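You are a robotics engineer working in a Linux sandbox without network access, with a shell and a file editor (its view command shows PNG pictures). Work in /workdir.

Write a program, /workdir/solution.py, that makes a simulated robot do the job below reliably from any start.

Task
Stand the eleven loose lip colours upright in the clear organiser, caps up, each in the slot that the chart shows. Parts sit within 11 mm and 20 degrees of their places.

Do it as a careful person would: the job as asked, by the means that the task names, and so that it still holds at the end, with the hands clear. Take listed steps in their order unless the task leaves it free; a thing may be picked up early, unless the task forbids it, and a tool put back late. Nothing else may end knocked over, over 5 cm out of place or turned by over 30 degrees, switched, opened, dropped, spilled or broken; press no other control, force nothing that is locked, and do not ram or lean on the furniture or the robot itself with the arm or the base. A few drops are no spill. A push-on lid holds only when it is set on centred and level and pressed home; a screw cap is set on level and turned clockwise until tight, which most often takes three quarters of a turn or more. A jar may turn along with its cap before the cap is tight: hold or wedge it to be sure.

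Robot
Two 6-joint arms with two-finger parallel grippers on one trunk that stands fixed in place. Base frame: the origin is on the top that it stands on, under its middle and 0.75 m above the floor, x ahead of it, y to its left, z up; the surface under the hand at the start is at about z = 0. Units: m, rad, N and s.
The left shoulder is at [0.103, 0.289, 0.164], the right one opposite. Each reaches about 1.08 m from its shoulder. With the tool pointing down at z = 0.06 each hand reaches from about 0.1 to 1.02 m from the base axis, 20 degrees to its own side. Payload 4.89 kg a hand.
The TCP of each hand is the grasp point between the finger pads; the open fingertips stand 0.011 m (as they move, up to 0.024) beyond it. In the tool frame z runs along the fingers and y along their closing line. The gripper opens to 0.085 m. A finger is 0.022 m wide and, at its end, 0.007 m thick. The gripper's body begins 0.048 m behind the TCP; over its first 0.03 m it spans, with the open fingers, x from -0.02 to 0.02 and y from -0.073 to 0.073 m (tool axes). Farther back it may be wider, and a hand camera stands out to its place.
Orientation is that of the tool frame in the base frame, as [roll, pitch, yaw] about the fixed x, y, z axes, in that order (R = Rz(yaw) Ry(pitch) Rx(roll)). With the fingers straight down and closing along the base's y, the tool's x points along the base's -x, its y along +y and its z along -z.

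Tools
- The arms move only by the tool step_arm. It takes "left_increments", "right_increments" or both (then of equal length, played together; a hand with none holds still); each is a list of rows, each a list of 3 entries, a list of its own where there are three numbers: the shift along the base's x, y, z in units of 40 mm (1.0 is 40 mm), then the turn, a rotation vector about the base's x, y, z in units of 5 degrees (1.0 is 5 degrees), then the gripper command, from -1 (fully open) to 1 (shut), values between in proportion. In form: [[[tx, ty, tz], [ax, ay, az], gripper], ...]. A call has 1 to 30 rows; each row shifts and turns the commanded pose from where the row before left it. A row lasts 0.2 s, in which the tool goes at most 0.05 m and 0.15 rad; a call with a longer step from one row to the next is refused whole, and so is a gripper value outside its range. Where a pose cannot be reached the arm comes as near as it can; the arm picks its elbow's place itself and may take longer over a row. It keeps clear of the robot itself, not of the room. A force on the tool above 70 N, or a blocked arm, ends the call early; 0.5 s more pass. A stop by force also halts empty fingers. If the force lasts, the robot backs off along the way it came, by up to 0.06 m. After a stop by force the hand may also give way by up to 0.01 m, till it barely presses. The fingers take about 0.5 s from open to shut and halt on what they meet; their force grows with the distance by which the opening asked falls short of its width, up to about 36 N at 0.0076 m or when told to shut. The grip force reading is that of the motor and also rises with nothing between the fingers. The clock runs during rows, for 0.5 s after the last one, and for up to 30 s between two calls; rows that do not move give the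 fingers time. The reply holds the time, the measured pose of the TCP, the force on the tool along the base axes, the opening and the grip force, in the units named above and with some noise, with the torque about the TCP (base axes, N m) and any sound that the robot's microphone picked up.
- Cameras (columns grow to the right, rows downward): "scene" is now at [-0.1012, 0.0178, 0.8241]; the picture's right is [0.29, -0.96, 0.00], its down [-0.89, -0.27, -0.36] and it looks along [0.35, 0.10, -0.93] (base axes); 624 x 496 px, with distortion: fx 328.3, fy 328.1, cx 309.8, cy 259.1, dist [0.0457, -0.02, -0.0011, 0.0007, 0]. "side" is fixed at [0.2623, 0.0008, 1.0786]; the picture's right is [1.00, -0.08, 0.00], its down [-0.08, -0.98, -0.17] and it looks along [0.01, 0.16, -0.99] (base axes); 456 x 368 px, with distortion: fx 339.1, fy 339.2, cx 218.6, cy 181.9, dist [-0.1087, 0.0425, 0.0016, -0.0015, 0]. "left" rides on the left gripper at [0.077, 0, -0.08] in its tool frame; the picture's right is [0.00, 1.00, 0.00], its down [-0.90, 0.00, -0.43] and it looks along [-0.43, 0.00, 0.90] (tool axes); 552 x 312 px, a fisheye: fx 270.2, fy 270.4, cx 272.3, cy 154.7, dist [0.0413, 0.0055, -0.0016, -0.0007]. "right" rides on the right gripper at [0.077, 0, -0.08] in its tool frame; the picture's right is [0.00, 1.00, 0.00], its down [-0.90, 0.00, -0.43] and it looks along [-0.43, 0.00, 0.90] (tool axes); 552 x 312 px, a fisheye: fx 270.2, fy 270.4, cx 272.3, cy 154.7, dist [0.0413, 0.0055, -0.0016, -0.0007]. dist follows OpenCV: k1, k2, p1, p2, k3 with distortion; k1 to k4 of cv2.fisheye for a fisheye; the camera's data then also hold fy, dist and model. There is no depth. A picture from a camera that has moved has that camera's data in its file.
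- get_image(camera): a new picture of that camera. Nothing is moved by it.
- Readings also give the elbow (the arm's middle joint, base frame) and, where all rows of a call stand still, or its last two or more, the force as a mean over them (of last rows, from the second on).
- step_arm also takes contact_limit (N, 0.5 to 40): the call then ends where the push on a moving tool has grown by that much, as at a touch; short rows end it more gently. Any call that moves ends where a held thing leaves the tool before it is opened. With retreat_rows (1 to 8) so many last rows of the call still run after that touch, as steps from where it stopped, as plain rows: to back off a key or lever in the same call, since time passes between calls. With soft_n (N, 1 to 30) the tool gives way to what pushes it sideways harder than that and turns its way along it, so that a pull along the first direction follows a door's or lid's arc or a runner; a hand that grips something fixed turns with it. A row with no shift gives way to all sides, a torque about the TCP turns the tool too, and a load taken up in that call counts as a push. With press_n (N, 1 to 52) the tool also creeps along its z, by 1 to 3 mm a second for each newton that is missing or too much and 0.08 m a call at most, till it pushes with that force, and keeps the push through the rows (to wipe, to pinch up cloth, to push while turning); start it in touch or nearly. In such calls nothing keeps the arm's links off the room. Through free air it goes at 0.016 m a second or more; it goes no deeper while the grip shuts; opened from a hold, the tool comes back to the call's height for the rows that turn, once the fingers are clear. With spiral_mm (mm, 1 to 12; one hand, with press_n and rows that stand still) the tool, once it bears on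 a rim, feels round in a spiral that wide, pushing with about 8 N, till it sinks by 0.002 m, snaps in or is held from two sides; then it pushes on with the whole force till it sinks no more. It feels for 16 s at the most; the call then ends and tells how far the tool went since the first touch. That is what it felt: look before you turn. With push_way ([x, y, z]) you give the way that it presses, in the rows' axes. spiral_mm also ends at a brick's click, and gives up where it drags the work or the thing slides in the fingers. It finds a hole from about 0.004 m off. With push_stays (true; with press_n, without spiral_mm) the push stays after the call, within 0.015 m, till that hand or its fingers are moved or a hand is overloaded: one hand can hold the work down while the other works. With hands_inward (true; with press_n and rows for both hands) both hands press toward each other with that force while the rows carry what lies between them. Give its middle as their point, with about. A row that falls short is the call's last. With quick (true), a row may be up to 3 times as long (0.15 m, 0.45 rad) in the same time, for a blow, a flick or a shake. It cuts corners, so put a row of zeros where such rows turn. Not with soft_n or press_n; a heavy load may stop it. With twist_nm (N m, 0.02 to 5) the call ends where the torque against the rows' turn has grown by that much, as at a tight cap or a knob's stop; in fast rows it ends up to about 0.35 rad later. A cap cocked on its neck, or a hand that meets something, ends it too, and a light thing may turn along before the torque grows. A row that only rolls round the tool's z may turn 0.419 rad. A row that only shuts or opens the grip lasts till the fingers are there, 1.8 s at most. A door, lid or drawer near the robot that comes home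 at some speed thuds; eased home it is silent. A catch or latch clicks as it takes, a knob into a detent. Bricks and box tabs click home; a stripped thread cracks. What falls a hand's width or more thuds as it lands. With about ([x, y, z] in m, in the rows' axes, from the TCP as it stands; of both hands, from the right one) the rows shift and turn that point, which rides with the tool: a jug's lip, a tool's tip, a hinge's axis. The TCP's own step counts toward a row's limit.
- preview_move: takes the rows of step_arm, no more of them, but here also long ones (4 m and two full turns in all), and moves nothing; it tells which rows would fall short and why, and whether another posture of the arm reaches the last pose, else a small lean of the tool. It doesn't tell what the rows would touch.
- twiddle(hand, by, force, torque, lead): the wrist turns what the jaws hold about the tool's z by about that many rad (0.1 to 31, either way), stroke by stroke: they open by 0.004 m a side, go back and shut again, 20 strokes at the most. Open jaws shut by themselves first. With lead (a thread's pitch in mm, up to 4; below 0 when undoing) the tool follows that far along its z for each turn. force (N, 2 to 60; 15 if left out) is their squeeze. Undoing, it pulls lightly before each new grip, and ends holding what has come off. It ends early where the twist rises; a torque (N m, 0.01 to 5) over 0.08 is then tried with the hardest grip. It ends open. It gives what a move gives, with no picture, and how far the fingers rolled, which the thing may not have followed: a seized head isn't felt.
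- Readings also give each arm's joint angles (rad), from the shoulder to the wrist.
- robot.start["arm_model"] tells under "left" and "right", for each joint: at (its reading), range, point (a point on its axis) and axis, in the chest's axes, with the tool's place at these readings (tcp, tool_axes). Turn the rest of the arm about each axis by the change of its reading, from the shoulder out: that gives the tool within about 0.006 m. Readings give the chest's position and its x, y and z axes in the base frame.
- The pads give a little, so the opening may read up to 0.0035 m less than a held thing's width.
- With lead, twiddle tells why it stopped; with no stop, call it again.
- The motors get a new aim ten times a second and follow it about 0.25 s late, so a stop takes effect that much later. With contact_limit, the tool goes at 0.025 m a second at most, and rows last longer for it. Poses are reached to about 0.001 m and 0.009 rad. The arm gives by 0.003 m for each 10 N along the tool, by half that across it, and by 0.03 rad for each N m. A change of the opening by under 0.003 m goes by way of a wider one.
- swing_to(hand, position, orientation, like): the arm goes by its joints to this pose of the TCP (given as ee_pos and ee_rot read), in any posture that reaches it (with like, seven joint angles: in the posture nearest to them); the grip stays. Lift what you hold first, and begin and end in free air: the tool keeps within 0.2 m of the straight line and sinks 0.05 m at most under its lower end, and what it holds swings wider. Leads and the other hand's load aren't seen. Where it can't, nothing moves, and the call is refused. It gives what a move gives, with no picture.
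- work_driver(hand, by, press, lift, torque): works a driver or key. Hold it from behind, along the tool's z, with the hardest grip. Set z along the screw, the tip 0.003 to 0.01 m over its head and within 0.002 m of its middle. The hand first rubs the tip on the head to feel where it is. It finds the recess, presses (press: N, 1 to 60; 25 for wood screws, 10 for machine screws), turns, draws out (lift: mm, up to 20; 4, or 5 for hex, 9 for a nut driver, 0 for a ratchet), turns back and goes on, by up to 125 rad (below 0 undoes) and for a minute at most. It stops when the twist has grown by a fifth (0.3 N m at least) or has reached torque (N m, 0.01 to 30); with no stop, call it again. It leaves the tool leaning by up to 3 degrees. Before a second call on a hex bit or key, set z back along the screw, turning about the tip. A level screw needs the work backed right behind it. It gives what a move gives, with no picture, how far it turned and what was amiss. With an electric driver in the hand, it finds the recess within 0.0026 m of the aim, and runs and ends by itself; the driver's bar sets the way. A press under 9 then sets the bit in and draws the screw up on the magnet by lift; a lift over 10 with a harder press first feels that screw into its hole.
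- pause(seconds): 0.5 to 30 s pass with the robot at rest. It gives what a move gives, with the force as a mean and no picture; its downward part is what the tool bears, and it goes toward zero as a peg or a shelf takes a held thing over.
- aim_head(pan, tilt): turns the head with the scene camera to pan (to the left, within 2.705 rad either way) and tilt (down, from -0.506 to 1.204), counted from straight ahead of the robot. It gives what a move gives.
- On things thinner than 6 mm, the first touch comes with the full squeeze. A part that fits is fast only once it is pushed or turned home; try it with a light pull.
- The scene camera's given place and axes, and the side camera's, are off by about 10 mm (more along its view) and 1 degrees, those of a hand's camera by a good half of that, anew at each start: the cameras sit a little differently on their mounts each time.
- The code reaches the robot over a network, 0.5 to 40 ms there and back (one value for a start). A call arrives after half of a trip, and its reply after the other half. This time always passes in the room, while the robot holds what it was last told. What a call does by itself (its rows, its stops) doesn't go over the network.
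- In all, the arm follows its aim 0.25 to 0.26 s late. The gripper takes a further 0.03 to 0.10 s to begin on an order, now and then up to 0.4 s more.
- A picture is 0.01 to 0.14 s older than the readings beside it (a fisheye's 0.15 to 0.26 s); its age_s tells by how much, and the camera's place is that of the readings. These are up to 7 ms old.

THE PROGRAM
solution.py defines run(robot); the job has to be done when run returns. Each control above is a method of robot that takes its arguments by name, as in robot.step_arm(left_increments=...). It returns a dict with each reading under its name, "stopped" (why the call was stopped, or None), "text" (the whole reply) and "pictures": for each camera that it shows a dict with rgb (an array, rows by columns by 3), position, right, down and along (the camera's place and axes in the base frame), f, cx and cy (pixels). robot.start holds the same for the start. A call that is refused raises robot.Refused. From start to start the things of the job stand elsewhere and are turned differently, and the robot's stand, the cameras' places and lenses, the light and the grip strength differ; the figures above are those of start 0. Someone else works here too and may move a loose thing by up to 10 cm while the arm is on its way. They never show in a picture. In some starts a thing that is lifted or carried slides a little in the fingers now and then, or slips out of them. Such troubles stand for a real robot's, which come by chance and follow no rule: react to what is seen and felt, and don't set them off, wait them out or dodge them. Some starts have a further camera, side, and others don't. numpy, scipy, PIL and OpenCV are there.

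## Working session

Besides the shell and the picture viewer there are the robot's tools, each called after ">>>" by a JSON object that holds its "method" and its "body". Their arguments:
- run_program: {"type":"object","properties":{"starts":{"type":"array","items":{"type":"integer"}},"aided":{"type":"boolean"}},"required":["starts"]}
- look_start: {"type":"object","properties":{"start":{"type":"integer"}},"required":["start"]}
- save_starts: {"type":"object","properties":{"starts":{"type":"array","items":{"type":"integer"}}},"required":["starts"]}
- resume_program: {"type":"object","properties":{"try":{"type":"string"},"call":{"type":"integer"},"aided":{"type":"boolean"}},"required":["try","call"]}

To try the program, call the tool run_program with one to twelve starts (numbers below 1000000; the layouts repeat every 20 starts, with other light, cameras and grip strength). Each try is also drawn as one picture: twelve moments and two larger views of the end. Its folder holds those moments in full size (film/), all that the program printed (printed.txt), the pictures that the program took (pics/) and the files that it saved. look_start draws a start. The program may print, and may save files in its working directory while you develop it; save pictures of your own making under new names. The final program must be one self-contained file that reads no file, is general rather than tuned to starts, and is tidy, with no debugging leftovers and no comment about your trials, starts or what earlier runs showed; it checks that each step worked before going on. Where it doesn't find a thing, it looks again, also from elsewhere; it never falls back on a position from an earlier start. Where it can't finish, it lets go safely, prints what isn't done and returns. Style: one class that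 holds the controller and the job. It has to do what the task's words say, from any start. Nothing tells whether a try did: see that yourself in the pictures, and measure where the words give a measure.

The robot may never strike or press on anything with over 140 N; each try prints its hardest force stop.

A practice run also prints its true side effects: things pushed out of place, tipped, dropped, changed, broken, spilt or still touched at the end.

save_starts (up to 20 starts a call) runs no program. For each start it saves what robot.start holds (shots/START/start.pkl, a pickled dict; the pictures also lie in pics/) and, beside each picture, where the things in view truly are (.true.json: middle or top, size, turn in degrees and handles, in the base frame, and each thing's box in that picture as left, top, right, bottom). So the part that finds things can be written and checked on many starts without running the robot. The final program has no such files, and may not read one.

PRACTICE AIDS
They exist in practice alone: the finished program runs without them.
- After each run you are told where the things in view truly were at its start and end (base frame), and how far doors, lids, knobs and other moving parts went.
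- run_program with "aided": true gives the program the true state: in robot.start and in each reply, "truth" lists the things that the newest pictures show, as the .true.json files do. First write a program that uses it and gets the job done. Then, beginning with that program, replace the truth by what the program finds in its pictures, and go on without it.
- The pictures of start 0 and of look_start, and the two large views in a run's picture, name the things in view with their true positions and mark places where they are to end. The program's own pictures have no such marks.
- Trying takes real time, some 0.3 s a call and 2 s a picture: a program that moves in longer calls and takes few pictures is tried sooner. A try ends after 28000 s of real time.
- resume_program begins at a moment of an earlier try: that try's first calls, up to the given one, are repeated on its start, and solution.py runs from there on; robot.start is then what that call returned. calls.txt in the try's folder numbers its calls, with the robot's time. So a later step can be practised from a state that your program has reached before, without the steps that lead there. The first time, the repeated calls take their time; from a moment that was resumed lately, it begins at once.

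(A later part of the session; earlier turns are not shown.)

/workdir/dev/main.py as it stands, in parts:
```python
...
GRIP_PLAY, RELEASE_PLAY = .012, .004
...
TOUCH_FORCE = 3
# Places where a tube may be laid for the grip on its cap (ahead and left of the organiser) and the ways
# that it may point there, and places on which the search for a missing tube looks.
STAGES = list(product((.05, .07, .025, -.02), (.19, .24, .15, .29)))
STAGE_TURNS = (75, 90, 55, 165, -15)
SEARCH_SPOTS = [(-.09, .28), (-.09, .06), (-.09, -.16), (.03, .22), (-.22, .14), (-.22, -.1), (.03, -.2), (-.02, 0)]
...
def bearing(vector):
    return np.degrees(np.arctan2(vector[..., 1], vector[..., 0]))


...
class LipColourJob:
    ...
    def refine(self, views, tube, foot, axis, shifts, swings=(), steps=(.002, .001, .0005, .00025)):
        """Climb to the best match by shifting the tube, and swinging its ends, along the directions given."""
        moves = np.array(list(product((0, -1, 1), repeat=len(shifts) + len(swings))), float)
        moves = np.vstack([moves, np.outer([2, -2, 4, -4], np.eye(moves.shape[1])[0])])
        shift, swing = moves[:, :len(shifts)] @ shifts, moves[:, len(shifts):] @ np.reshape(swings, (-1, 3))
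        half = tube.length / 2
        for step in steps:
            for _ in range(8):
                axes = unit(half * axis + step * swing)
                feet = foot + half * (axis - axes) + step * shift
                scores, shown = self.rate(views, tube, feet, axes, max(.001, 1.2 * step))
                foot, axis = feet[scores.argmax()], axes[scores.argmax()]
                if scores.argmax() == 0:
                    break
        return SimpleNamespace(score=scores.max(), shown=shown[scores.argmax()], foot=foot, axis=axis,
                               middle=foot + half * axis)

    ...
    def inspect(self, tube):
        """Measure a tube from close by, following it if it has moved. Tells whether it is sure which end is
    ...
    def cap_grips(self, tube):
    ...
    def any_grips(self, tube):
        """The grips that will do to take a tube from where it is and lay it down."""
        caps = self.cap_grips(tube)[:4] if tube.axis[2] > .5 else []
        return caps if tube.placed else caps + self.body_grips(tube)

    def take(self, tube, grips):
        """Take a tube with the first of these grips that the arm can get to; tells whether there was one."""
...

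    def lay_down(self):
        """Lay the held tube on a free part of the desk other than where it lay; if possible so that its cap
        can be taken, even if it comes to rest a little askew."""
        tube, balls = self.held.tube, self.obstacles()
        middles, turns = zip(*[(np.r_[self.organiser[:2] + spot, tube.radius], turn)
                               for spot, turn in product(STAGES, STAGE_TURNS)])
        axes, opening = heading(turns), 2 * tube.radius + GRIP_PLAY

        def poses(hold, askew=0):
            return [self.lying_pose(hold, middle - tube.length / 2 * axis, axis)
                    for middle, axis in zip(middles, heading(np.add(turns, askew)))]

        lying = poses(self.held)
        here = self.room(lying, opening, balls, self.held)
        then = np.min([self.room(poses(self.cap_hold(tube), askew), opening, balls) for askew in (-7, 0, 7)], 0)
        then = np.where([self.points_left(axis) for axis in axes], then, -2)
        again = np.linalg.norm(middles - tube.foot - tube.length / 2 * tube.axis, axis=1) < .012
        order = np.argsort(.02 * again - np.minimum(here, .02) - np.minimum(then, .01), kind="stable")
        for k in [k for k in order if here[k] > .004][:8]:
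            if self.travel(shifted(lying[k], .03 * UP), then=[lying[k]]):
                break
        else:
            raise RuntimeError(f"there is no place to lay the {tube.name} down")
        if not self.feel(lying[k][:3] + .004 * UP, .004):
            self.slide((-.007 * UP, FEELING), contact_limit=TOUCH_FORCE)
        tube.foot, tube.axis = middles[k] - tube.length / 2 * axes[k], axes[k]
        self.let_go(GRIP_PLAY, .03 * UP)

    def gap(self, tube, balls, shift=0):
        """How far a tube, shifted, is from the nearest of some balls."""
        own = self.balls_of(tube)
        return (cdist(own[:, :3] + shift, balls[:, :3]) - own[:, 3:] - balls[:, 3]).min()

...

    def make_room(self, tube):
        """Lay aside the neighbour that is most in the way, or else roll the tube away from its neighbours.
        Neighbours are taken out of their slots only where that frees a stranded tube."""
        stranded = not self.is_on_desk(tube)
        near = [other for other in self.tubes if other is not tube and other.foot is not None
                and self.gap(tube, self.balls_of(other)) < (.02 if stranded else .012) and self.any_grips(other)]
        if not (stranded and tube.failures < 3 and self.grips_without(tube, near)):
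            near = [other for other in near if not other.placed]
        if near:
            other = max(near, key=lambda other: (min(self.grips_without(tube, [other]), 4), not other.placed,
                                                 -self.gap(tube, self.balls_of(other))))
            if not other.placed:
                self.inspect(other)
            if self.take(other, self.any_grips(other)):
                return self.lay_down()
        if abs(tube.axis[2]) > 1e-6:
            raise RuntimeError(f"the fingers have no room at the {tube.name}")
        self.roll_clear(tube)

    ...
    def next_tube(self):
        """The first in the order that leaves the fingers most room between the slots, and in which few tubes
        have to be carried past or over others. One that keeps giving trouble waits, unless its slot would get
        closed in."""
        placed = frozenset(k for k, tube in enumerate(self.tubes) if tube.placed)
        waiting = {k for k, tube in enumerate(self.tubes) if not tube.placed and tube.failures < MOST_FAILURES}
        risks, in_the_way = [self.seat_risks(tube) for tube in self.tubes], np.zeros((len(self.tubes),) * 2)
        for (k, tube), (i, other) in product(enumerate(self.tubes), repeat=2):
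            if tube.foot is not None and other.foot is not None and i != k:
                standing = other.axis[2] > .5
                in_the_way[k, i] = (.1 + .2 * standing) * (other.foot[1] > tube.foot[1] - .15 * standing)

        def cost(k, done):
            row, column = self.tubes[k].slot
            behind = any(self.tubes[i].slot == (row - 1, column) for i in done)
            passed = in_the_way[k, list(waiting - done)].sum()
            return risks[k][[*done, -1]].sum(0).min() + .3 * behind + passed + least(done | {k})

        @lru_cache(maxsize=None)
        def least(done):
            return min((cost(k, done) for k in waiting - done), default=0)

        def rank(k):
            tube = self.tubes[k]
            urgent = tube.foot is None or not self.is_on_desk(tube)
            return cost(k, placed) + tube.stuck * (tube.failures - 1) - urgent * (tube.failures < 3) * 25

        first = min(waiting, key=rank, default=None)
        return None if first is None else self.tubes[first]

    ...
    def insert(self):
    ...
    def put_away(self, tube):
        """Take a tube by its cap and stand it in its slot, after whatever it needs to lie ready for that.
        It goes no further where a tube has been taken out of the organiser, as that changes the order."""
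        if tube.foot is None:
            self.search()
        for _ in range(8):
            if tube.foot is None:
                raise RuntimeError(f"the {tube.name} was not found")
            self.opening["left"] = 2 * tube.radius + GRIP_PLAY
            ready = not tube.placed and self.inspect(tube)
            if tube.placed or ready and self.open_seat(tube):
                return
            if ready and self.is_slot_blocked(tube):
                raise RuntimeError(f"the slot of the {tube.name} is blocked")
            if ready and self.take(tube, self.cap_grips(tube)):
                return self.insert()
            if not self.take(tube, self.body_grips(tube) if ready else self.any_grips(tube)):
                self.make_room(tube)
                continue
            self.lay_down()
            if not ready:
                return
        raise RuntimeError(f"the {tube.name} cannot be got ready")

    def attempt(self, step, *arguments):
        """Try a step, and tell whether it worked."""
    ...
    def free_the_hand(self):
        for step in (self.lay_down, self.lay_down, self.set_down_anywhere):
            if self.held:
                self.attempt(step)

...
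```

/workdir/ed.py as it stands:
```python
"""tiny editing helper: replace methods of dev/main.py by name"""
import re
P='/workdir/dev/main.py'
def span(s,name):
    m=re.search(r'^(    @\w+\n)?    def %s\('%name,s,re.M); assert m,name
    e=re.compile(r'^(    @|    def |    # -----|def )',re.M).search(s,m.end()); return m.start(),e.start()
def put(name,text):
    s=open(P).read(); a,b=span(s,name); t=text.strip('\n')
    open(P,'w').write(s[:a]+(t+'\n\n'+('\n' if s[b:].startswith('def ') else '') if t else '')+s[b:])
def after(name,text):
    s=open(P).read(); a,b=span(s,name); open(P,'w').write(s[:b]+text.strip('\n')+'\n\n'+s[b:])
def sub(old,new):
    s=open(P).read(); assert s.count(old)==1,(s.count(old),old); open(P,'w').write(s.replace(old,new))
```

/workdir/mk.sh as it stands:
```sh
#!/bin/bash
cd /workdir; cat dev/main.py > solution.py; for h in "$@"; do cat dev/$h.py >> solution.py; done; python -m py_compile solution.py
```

```bash
cd /workdir && cat > tmp/n4.py <<'EOF'
import sys; sys.path.insert(0,'/workdir')
from ed import *
sub('''# Places where a tube may be laid for the grip on its cap (ahead and left of the organiser) and the ways
# that it may point there, and places on which the search for a missing tube looks.
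STAGES = list(product((.05, .07, .025, -.02), (.19, .24, .15, .29)))
''','''# Places where a tube may be laid for the grip on its cap or out of the way (ahead and left of the organiser),
# the ways that it may point there, and places on which the search for a missing tube looks.
STAGES = list(product((.05, .07, .025, -.02), (.19, .24, .15, .29)))
SIDINGS = [(-.09, left) for left in np.arange(.24, -.23, -.025)]
''')
sub("    def lay_down(self):","    def lay_down(self, spots=STAGES):")
sub("for spot, turn in product(STAGES, STAGE_TURNS)])","for spot, turn in product(spots, STAGE_TURNS)])")
after('make_room','''
    def clear_stage(self, tube):
        """Lay aside another loose tube that is where this one has to lie for the grip on its cap;
        tells whether it did."""
        stage = np.array([[*(self.organiser[:2] + STAGES[0]), 0, .06]])
        for other in self.tubes:
            if other is not tube and other.foot is not None and self.gap(other, stage) < 0:
                self.inspect(other)
                if self.take(other, self.any_grips(other)):
                    self.lay_down(SIDINGS)
                    return True
        return False
''')
sub('''        for _ in range(8):
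            if tube.foot is None:
                raise RuntimeError(f"the {tube.name} was not found")''','''        for tries in range(8):
            if tube.foot is None:
                raise RuntimeError(f"the {tube.name} was not found")''')
sub('''                return self.insert()
''','''                return self.insert()
            if ready and tries % 3 == 2 and self.clear_stage(tube):
                continue
''')
sub('''        have to be carried past or over others. One that keeps giving trouble waits, unless its slot would get
        closed in."""''','''        have to be carried past or over others. One that keeps giving trouble waits, unless it lies ready or
        its slot would get closed in."""''')
sub('''            return cost(k, placed) + tube.stuck * (tube.failures - 1) - urgent * (tube.failures < 3) * 25''',
'''            ready = tube.stuck and not urgent and bool(self.cap_grips(tube))
            return cost(k, placed) + tube.stuck * (tube.failures - 1) - 2 * ready - urgent * (tube.failures < 3) * 25''')
EOF
python tmp/n4.py && cat > dev/hstage.py <<'EOF'


class _Job(LipColourJob):
    def take_stock(self, back):
        super().take_stock(back)
        t = next(t for t in self.tubes if t.name == ("grey gloss" if self.robot.start["left_ee_pos"][0] * 1e4 % 2 < 1 else "rose gloss"))
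        self.opening["left"] = 2 * t.radius + GRIP_PLAY
        red = self.tubes[0]
        red.stuck = not self.attempt(self.put_away, red)
        self.free_the_hand()
        def block():
            self.inspect(t)
            print("blocker", t.name, self.take(t, self.any_grips(t)))
            self.lay_down()
        self.attempt(block)
        self.free_the_hand()

    def lay_down(self, spots=STAGES):
        t = self.held.tube
        super().lay_down(spots)
        print(t.name.split()[0], np.round((t.foot + t.length / 2 * t.axis)[:2] - self.organiser[:2], 3), round(float(bearing(t.axis))), end="; ")

    def check_hold(self, view):
        t = self.held.tube
        if t.name == "black lipstick" and t.failures < 2:
            raise RuntimeError("pretend slide")
        super().check_hold(view)


def run(robot):
    _Job(robot).run()
EOF
./mk.sh hstage; awk 'length>120' dev/main.py; diff dev/final_v12.py dev/main.py
```

```text
91,92c91,92
< # Places where a tube may be laid for the grip on its cap (ahead and left of the organiser) and the ways
< # that it may point there, and places on which the search for a missing tube looks.
---
> # Places where a tube may be laid for the grip on its cap or out of the way (ahead and left of the organiser),
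> # the ways that it may point there, and places on which the search for a missing tube looks.
93a94
> SIDINGS = [(-.09, left) for left in np.arange(.24, -.23, -.025)]
1263c1264
<     def lay_down(self):
---
>     def lay_down(self, spots=STAGES):
1268c1269
<                                for spot, turn in product(STAGES, STAGE_TURNS)])
---
>                                for spot, turn in product(spots, STAGE_TURNS)])
1343a1345,1356
>     def clear_stage(self, tube):
>         """Lay aside another loose tube that is where this one has to lie for the grip on its cap;
>         tells whether it did."""
>         stage = np.array([[*(self.organiser[:2] + STAGES[0]), 0, .06]])
>         for other in self.tubes:
>             if other is not tube and other.foot is not None and self.gap(other, stage) < 0:
>                 self.inspect(other)
>                 if self.take(other, self.any_grips(other)):
>                     self.lay_down(SIDINGS)
>                     return True
>         return False
> 
1390,1391c1403,1404
<         have to be carried past or over others. One that keeps giving trouble waits, unless its slot would get
<         closed in."""
---
>         have to be carried past or over others. One that keeps giving trouble waits, unless it lies ready or
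>         its slot would get closed in."""
1413c1426,1427
<             return cost(k, placed) + tube.stuck * (tube.failures - 1) - urgent * (tube.failures < 3) * 25
---
>             ready = tube.stuck and not urgent and bool(self.cap_grips(tube))
>             return cost(k, placed) + tube.stuck * (tube.failures - 1) - 2 * ready - urgent * (tube.failures < 3) * 25
1546c1560
<         for _ in range(8):
---
>         for tries in range(8):
1556a1571,1572
>             if ready and tries % 3 == 2 and self.clear_stage(tube):
>                 continue
```

>>> {"method": "run_program", "body": {"starts": [11,31,1,17], "aided": true}}

```text
start 11: the program ran to its end; ended at 825 s after 592 calls; force stops 0; side effects: none; picture: runs/047_start11/film.png
truly, at the start (base frame, m): slim nude lip gloss middle [0.186, -0.079, 0.007], turned -88.0 degrees; coral lip gloss middle [0.218, -0.169, 0.007], turned -98.0 degrees; spare mauve lip gloss middle [0.182, 0.13, 0.008], turned -98.0 degrees; rose lip gloss middle [0.195, 0.217, 0.007], turned -96.0 degrees; grey lip gloss middle [0.256, 0.065, 0.008], turned -90.0 degrees; lilac lip gloss middle [0.223, -0.214, 0.008], turned -90.0 degrees; black lipstick middle [0.166, 0.028, 0.014], turned 3.0 degrees; blush pink lip gloss middle [0.225, -0.12, 0.009], turned -88.0 degrees; yellow lip gloss middle [0.177, 0.267, 0.011], turned -82.0 degrees; spare cherry lip gloss middle [0.189, -0.024, 0.008], turned -97.0 degrees; red and white lipstick middle [0.253, 0.268, 0.015], turned 156.0 degrees; beige square lip gloss wand middle [0.377, 0.0, 0.103], turned -90.0 degrees; lip colour chart middle [0.495, 0.083, 0.17], turned -85.0 degrees; plum lip gloss wand middle [0.377, -0.022, 0.103], turned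 -90.0 degrees; dark teal lip gloss wand middle [0.377, -0.047, 0.103], turned -90.0 degrees; grey-blue click pen button middle [0.548, 0.376, 0.168], slid to -0.0 (shut 0.0, open 0.005)
truly, at the end (base frame, m): slim nude lip gloss middle [0.324, -0.002, 0.05], turned 72.0 degrees; coral lip gloss middle [0.324, -0.029, 0.042], turned 88.0 degrees; spare mauve lip gloss middle [0.327, -0.054, 0.045], turned 120.0 degrees; rose lip gloss middle [0.325, -0.078, 0.043], turned 146.0 degrees; grey lip gloss middle [0.325, -0.105, 0.03], turned 131.0 degrees; lilac lip gloss middle [0.327, -0.13, 0.044], turned 136.0 degrees; black lipstick middle [0.297, 0.0, 0.017], turned -41.0 degrees; blush pink lip gloss middle [0.299, -0.025, 0.033], turned 26.0 degrees; yellow lip gloss middle [0.298, -0.053, 0.032], turned 81.0 degrees; spare cherry lip gloss middle [0.298, -0.105, 0.04], turned 77.0 degrees; red and white lipstick middle [0.3, -0.132, 0.018], turned 66.0 degrees; slim nude lip gloss wand middle [0.324, -0.002, 0.079], turned 72.0 degrees; beige square lip gloss wand middle [0.376, -0.001, 0.103], turned -90.0 degrees; plum lip gloss wand middle [0.376, -0.023, 0.103], turned -90.0 degrees; square dusty pink lip gloss wand middle [0.35, -0.001, 0.079], turned -90.0 degrees; dark teal lip gloss wand middle [0.377, -0.047, 0.103], turned -90.0 degrees
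truly, parts that move: grey-blue click pen button slides from 0 (shut) to 5 (open) mm: -0 at the start, -0 to -0 on the way, -0 at the end; lamp head turns from -15 (shut) to 50 (open) degrees: -0.1 at the start, -0.1 to -0.1 on the way, -0.1 at the end; white and lime pen button slides from 0 (shut) to 5 (open) mm: -0 at the start, -0 to -0 on the way, -0 at the end; powder compact catch slides from 0 (shut) to 2 (open) mm: -0 at the start, -0 to -0 on the way, -0 at the end
blocker grey gloss True
grey [0.025 0.19 ] 75; yellow [-0.02  0.24] 55; yellow [0.07 0.15] 90; grey [-0.09 -0.21] 55; yellow [0.025 0.19 ] 75; pale [0.025 0.19 ] 75; Trouble: pretend slide
black [0.025 0.19 ] 75; Trouble: pretend slide
black [0.025 0.15 ] 75; coral [0.025 0.19 ] 75; mauve [0.025 0.19 ] 75; rose [0.025 0.19 ] 75; nude [0.025 0.19 ] 75; grey [0.025 0.19 ] 75; lilac [0.025 0.19 ] 75; cherry [0.025 0.19 ] 75; All eleven stand in their slots.

start 31: the program ran to its end; ended at 847 s after 614 calls; force stops 0; side effects: none; picture: runs/047_start31/film.png
truly, at the start (base frame, m): slim nude lip gloss middle [0.186, -0.079, 0.007], turned -88.0 degrees; coral lip gloss middle [0.218, -0.169, 0.007], turned -98.0 degrees; spare mauve lip gloss middle [0.182, 0.13, 0.008], turned -98.0 degrees; rose lip gloss middle [0.195, 0.217, 0.007], turned -96.0 degrees; grey lip gloss middle [0.256, 0.065, 0.008], turned -90.0 degrees; lilac lip gloss middle [0.223, -0.214, 0.008], turned -90.0 degrees; black lipstick middle [0.166, 0.028, 0.014], turned 3.0 degrees; blush pink lip gloss middle [0.225, -0.12, 0.009], turned -88.0 degrees; yellow lip gloss middle [0.177, 0.267, 0.011], turned -82.0 degrees; spare cherry lip gloss middle [0.189, -0.024, 0.008], turned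 -97.0 degrees; red and white lipstick middle [0.253, 0.268, 0.015], turned 156.0 degrees; grey-blue click pen button middle [0.548, 0.376, 0.168], slid to -0.0 (shut 0.0, open 0.005); mint pen cap middle [0.516, 0.371, 0.13], turned -59.0 degrees; white and lime pen button middle [0.564, 0.363, 0.166], slid to -0.0 (shut 0.0, open 0.005); short black pen cap middle [0.531, 0.375, 0.123], turned -58.0 degrees; green-capped pen cap middle [0.502, 0.342, 0.123], turned -59.0 degrees
truly, at the end (base frame, m): slim nude lip gloss middle [0.324, 0.0, 0.05], turned 69.0 degrees; coral lip gloss middle [0.325, -0.026, 0.042], turned 92.0 degrees; spare mauve lip gloss middle [0.325, -0.053, 0.045], turned 127.0 degrees; rose lip gloss middle [0.324, -0.079, 0.043], turned 160.0 degrees; grey lip gloss middle [0.325, -0.106, 0.03], turned 124.0 degrees; lilac lip gloss middle [0.325, -0.13, 0.044], turned 135.0 degrees; black lipstick middle [0.298, 0.0, 0.017], turned -33.0 degrees; blush pink lip gloss middle [0.301, -0.026, 0.033], turned 22.0 degrees; yellow lip gloss middle [0.298, -0.053, 0.032], turned 81.0 degrees; spare cherry lip gloss middle [0.298, -0.106, 0.04], turned 76.0 degrees; red and white lipstick middle [0.299, -0.131, 0.018], turned 65.0 degrees; slim nude lip gloss wand middle [0.324, 0.0, 0.079], turned 69.0 degrees; beige square lip gloss wand middle [0.376, -0.001, 0.103], turned -90.0 degrees; plum lip gloss wand middle [0.377, -0.023, 0.103], turned -90.0 degrees; square dusty pink lip gloss wand middle [0.35, -0.001, 0.079], turned -90.0 degrees; dark teal lip gloss wand middle [0.377, -0.047, 0.103], turned -90.0 degrees
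truly, parts that move: grey-blue click pen button slides from 0 (shut) to 5 (open) mm: -0 at the start, -0 to -0 on the way, -0 at the end; white and lime pen button slides from 0 (shut) to 5 (open) mm: -0 at the start, -0 to -0 on the way, -0 at the end; powder compact catch slides from 0 (shut) to 2 (open) mm: -0 at the start, -0 to -0 on the way, -0 at the end
blocker rose gloss True
rose [0.025 0.19 ] 75; yellow [-0.02  0.24] 55; pale [-0.02  0.24] 55; pale [-0.02  0.29] 55; rose [-0.09 -0.21] 55; pale [0.025 0.19 ] 75; Trouble: pretend slide
black [0.025 0.19 ] 75; Trouble: pretend slide
black [0.025 0.15 ] 75; coral [0.025 0.19 ] 75; mauve [0.025 0.15 ] 75; rose [0.025 0.19 ] 75; grey [0.025 0.19 ] 75; nude [0.025 0.19 ] 75; lilac [0.025 0.19 ] 75; Trouble: the cherry gloss left the fingers
cherry [0.025 0.19 ] 75; All eleven stand in their slots.

start 1: the program ran to its end; ended at 748 s after 544 calls; force stops 0; side effects: none; picture: runs/047_start1/film.png
truly, at the start (base frame, m): slim nude lip gloss middle [0.222, -0.071, 0.007], turned -90.0 degrees; coral lip gloss middle [0.205, -0.154, 0.007], turned -89.0 degrees; spare mauve lip gloss middle [0.219, 0.124, 0.008], turned -85.0 degrees; rose lip gloss middle [0.186, 0.223, 0.007], turned -106.0 degrees; grey lip gloss middle [0.265, 0.084, 0.008], turned -92.0 degrees; lilac lip gloss middle [0.225, -0.202, 0.008], turned -95.0 degrees; black lipstick middle [0.169, 0.028, 0.014], turned 179.0 degrees; blush pink lip gloss middle [0.232, -0.114, 0.009], turned -92.0 degrees; yellow lip gloss middle [0.173, 0.282, 0.011], turned -82.0 degrees; spare cherry lip gloss middle [0.192, -0.027, 0.008], turned -94.0 degrees; red and white lipstick middle [0.296, 0.16, 0.015],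 turned -29.0 degrees; grey-blue click pen button middle [0.548, 0.376, 0.168], slid to -0.0 (shut 0.0, open 0.005); white and lime pen button middle [0.564, 0.363, 0.166], slid to -0.0 (shut 0.0, open 0.005); mint pen cap middle [0.516, 0.371, 0.13], turned -59.0 degrees; green-capped pen cap middle [0.502, 0.342, 0.123], turned -59.0 degrees; grey-capped pen cap middle [0.507, 0.326, 0.119], turned -59.0 degrees
truly, at the end (base frame, m): slim nude lip gloss middle [0.323, 0.001, 0.05], turned 72.0 degrees; coral lip gloss middle [0.325, -0.026, 0.042], turned 90.0 degrees; spare mauve lip gloss middle [0.324, -0.052, 0.045], turned 136.0 degrees; rose lip gloss middle [0.323, -0.076, 0.043], turned 146.0 degrees; grey lip gloss middle [0.325, -0.105, 0.03], turned 130.0 degrees; lilac lip gloss middle [0.326, -0.129, 0.044], turned 135.0 degrees; black lipstick middle [0.298, 0.0, 0.017], turned 124.0 degrees; blush pink lip gloss middle [0.297, -0.026, 0.033], turned 44.0 degrees; yellow lip gloss middle [0.298, -0.053, 0.032], turned 82.0 degrees; spare cherry lip gloss middle [0.299, -0.105, 0.04], turned 77.0 degrees; red and white lipstick middle [0.3, -0.13, 0.018], turned -69.0 degrees; slim nude lip gloss wand middle [0.323, 0.001, 0.079], turned 72.0 degrees; beige square lip gloss wand middle [0.376, 0.0, 0.103], turned -90.0 degrees; plum lip gloss wand middle [0.377, -0.022, 0.103], turned -90.0 degrees; square dusty pink lip gloss wand middle [0.35, -0.001, 0.079], turned -90.0 degrees; dark teal lip gloss wand middle [0.377, -0.047, 0.103], turned -90.0 degrees
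truly, parts that move: grey-blue click pen button slides from 0 (shut) to 5 (open) mm: -0 at the start, -0 to -0 on the way, -0 at the end; white and lime pen button slides from 0 (shut) to 5 (open) mm: -0 at the start, -0 to -0 on the way, -0 at the end
blocker grey gloss True
grey [0.025 0.19 ] 75; yellow [0.05 0.29] 75; pale [-0.02  0.29] 55; Trouble: pretend slide
black [-0.02  0.29] 55; Trouble: pretend slide
black [0.05 0.29] 75; coral [-0.02  0.29] 55; mauve [-0.02  0.29] 55; rose [-0.02  0.29] 55; nude [0.025 0.19 ] 75; Trouble: the nude gloss left the fingers
lilac [0.025 0.19 ] 75; cherry [0.025 0.19 ] 75; All eleven stand in their slots.

start 17: the program ran to its end; ended at 779 s after 567 calls; force stops 0; side effects: none; picture: runs/047_start17/film.png
truly, at the start (base frame, m): slim nude lip gloss middle [0.187, -0.105, 0.007], turned -92.0 degrees; coral lip gloss middle [0.214, -0.203, 0.007], turned -88.0 degrees; spare mauve lip gloss middle [0.183, 0.079, 0.008], turned -103.0 degrees; rose lip gloss middle [0.195, 0.172, 0.007], turned -90.0 degrees; grey lip gloss middle [0.234, 0.028, 0.008], turned -89.0 degrees; lilac lip gloss middle [0.211, -0.261, 0.008], turned -85.0 degrees; black lipstick middle [0.249, -0.029, 0.014], turned 34.0 degrees; blush pink lip gloss middle [0.191, -0.163, 0.009], turned -82.0 degrees; yellow lip gloss middle [0.184, 0.21, 0.011], turned -85.0 degrees; spare cherry lip gloss middle [0.194, -0.069, 0.008], turned -93.0 degrees; red and white lipstick middle [0.222, 0.131, 0.015], turned -39.0 degrees; grey-blue click pen button middle [0.548, 0.327, 0.168], slid to -0.0 (shut 0.0, open 0.005); white and lime pen button middle [0.564, 0.313, 0.166], slid to -0.0 (shut 0.0, open 0.005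); gold pen cap middle [0.568, 0.296, 0.148], turned -59.0 degrees; mint pen cap middle [0.516, 0.321, 0.13], turned -59.0 degrees; black gel pen cap middle [0.565, 0.28, 0.138], turned -59.0 degrees
truly, at the end (base frame, m): slim nude lip gloss middle [0.323, -0.05, 0.05], turned 67.0 degrees; coral lip gloss middle [0.325, -0.074, 0.042], turned 91.0 degrees; spare mauve lip gloss middle [0.325, -0.103, 0.045], turned 125.0 degrees; rose lip gloss middle [0.325, -0.128, 0.043], turned 148.0 degrees; grey lip gloss middle [0.325, -0.154, 0.03], turned 126.0 degrees; lilac lip gloss middle [0.325, -0.18, 0.044], turned 135.0 degrees; black lipstick middle [0.299, -0.049, 0.017], turned -11.0 degrees; blush pink lip gloss middle [0.299, -0.076, 0.033], turned 20.0 degrees; yellow lip gloss middle [0.298, -0.102, 0.032], turned 60.0 degrees; spare cherry lip gloss middle [0.3, -0.154, 0.04], turned 73.0 degrees; red and white lipstick middle [0.298, -0.18, 0.018], turned -74.0 degrees; slim nude lip gloss wand middle [0.323, -0.05, 0.079], turned 67.0 degrees; beige square lip gloss wand middle [0.376, -0.051, 0.103], turned -90.0 degrees; plum lip gloss wand middle [0.376, -0.073, 0.103], turned -90.0 degrees; square dusty pink lip gloss wand middle [0.35, -0.051, 0.079], turned -90.0 degrees; dark teal lip gloss wand middle [0.376, -0.098, 0.103], turned -90.0 degrees
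truly, parts that move: grey-blue click pen button slides from 0 (shut) to 5 (open) mm: -0 at the start, -0 to -0 on the way, -0 at the end; white and lime pen button slides from 0 (shut) to 5 (open) mm: -0 at the start, -0 to -0 on the way, -0 at the end
blocker rose gloss True
rose [0.025 0.24 ] 75; yellow [-0.02  0.29] 55; pale [0.05 0.15] 90; Trouble: the pale pink gloss has slid in the fingers
pale [-0.02  0.29] 55; Trouble: pretend slide
black [0.05 0.15] 90; Trouble: pretend slide
black [-0.02  0.29] 55; coral [0.05 0.15] 90; mauve [0.05 0.15] 90; grey [0.025 0.19 ] 75; nude [0.025 0.19 ] 75; lilac [0.025 0.19 ] 75; cherry [0.025 0.19 ] 75; All eleven stand in their slots.
```

```bash
cd /workdir && ./mk.sh && cmp solution.py dev/main.py && cp solution.py dev/v13.py && tail -4 solution.py && grep -c "^class " solution.py && grep -n "truth\|open(\|pickle\|imwrite" solution.py
```

```text
def run(robot):
    LipColourJob(robot).run()
1
```

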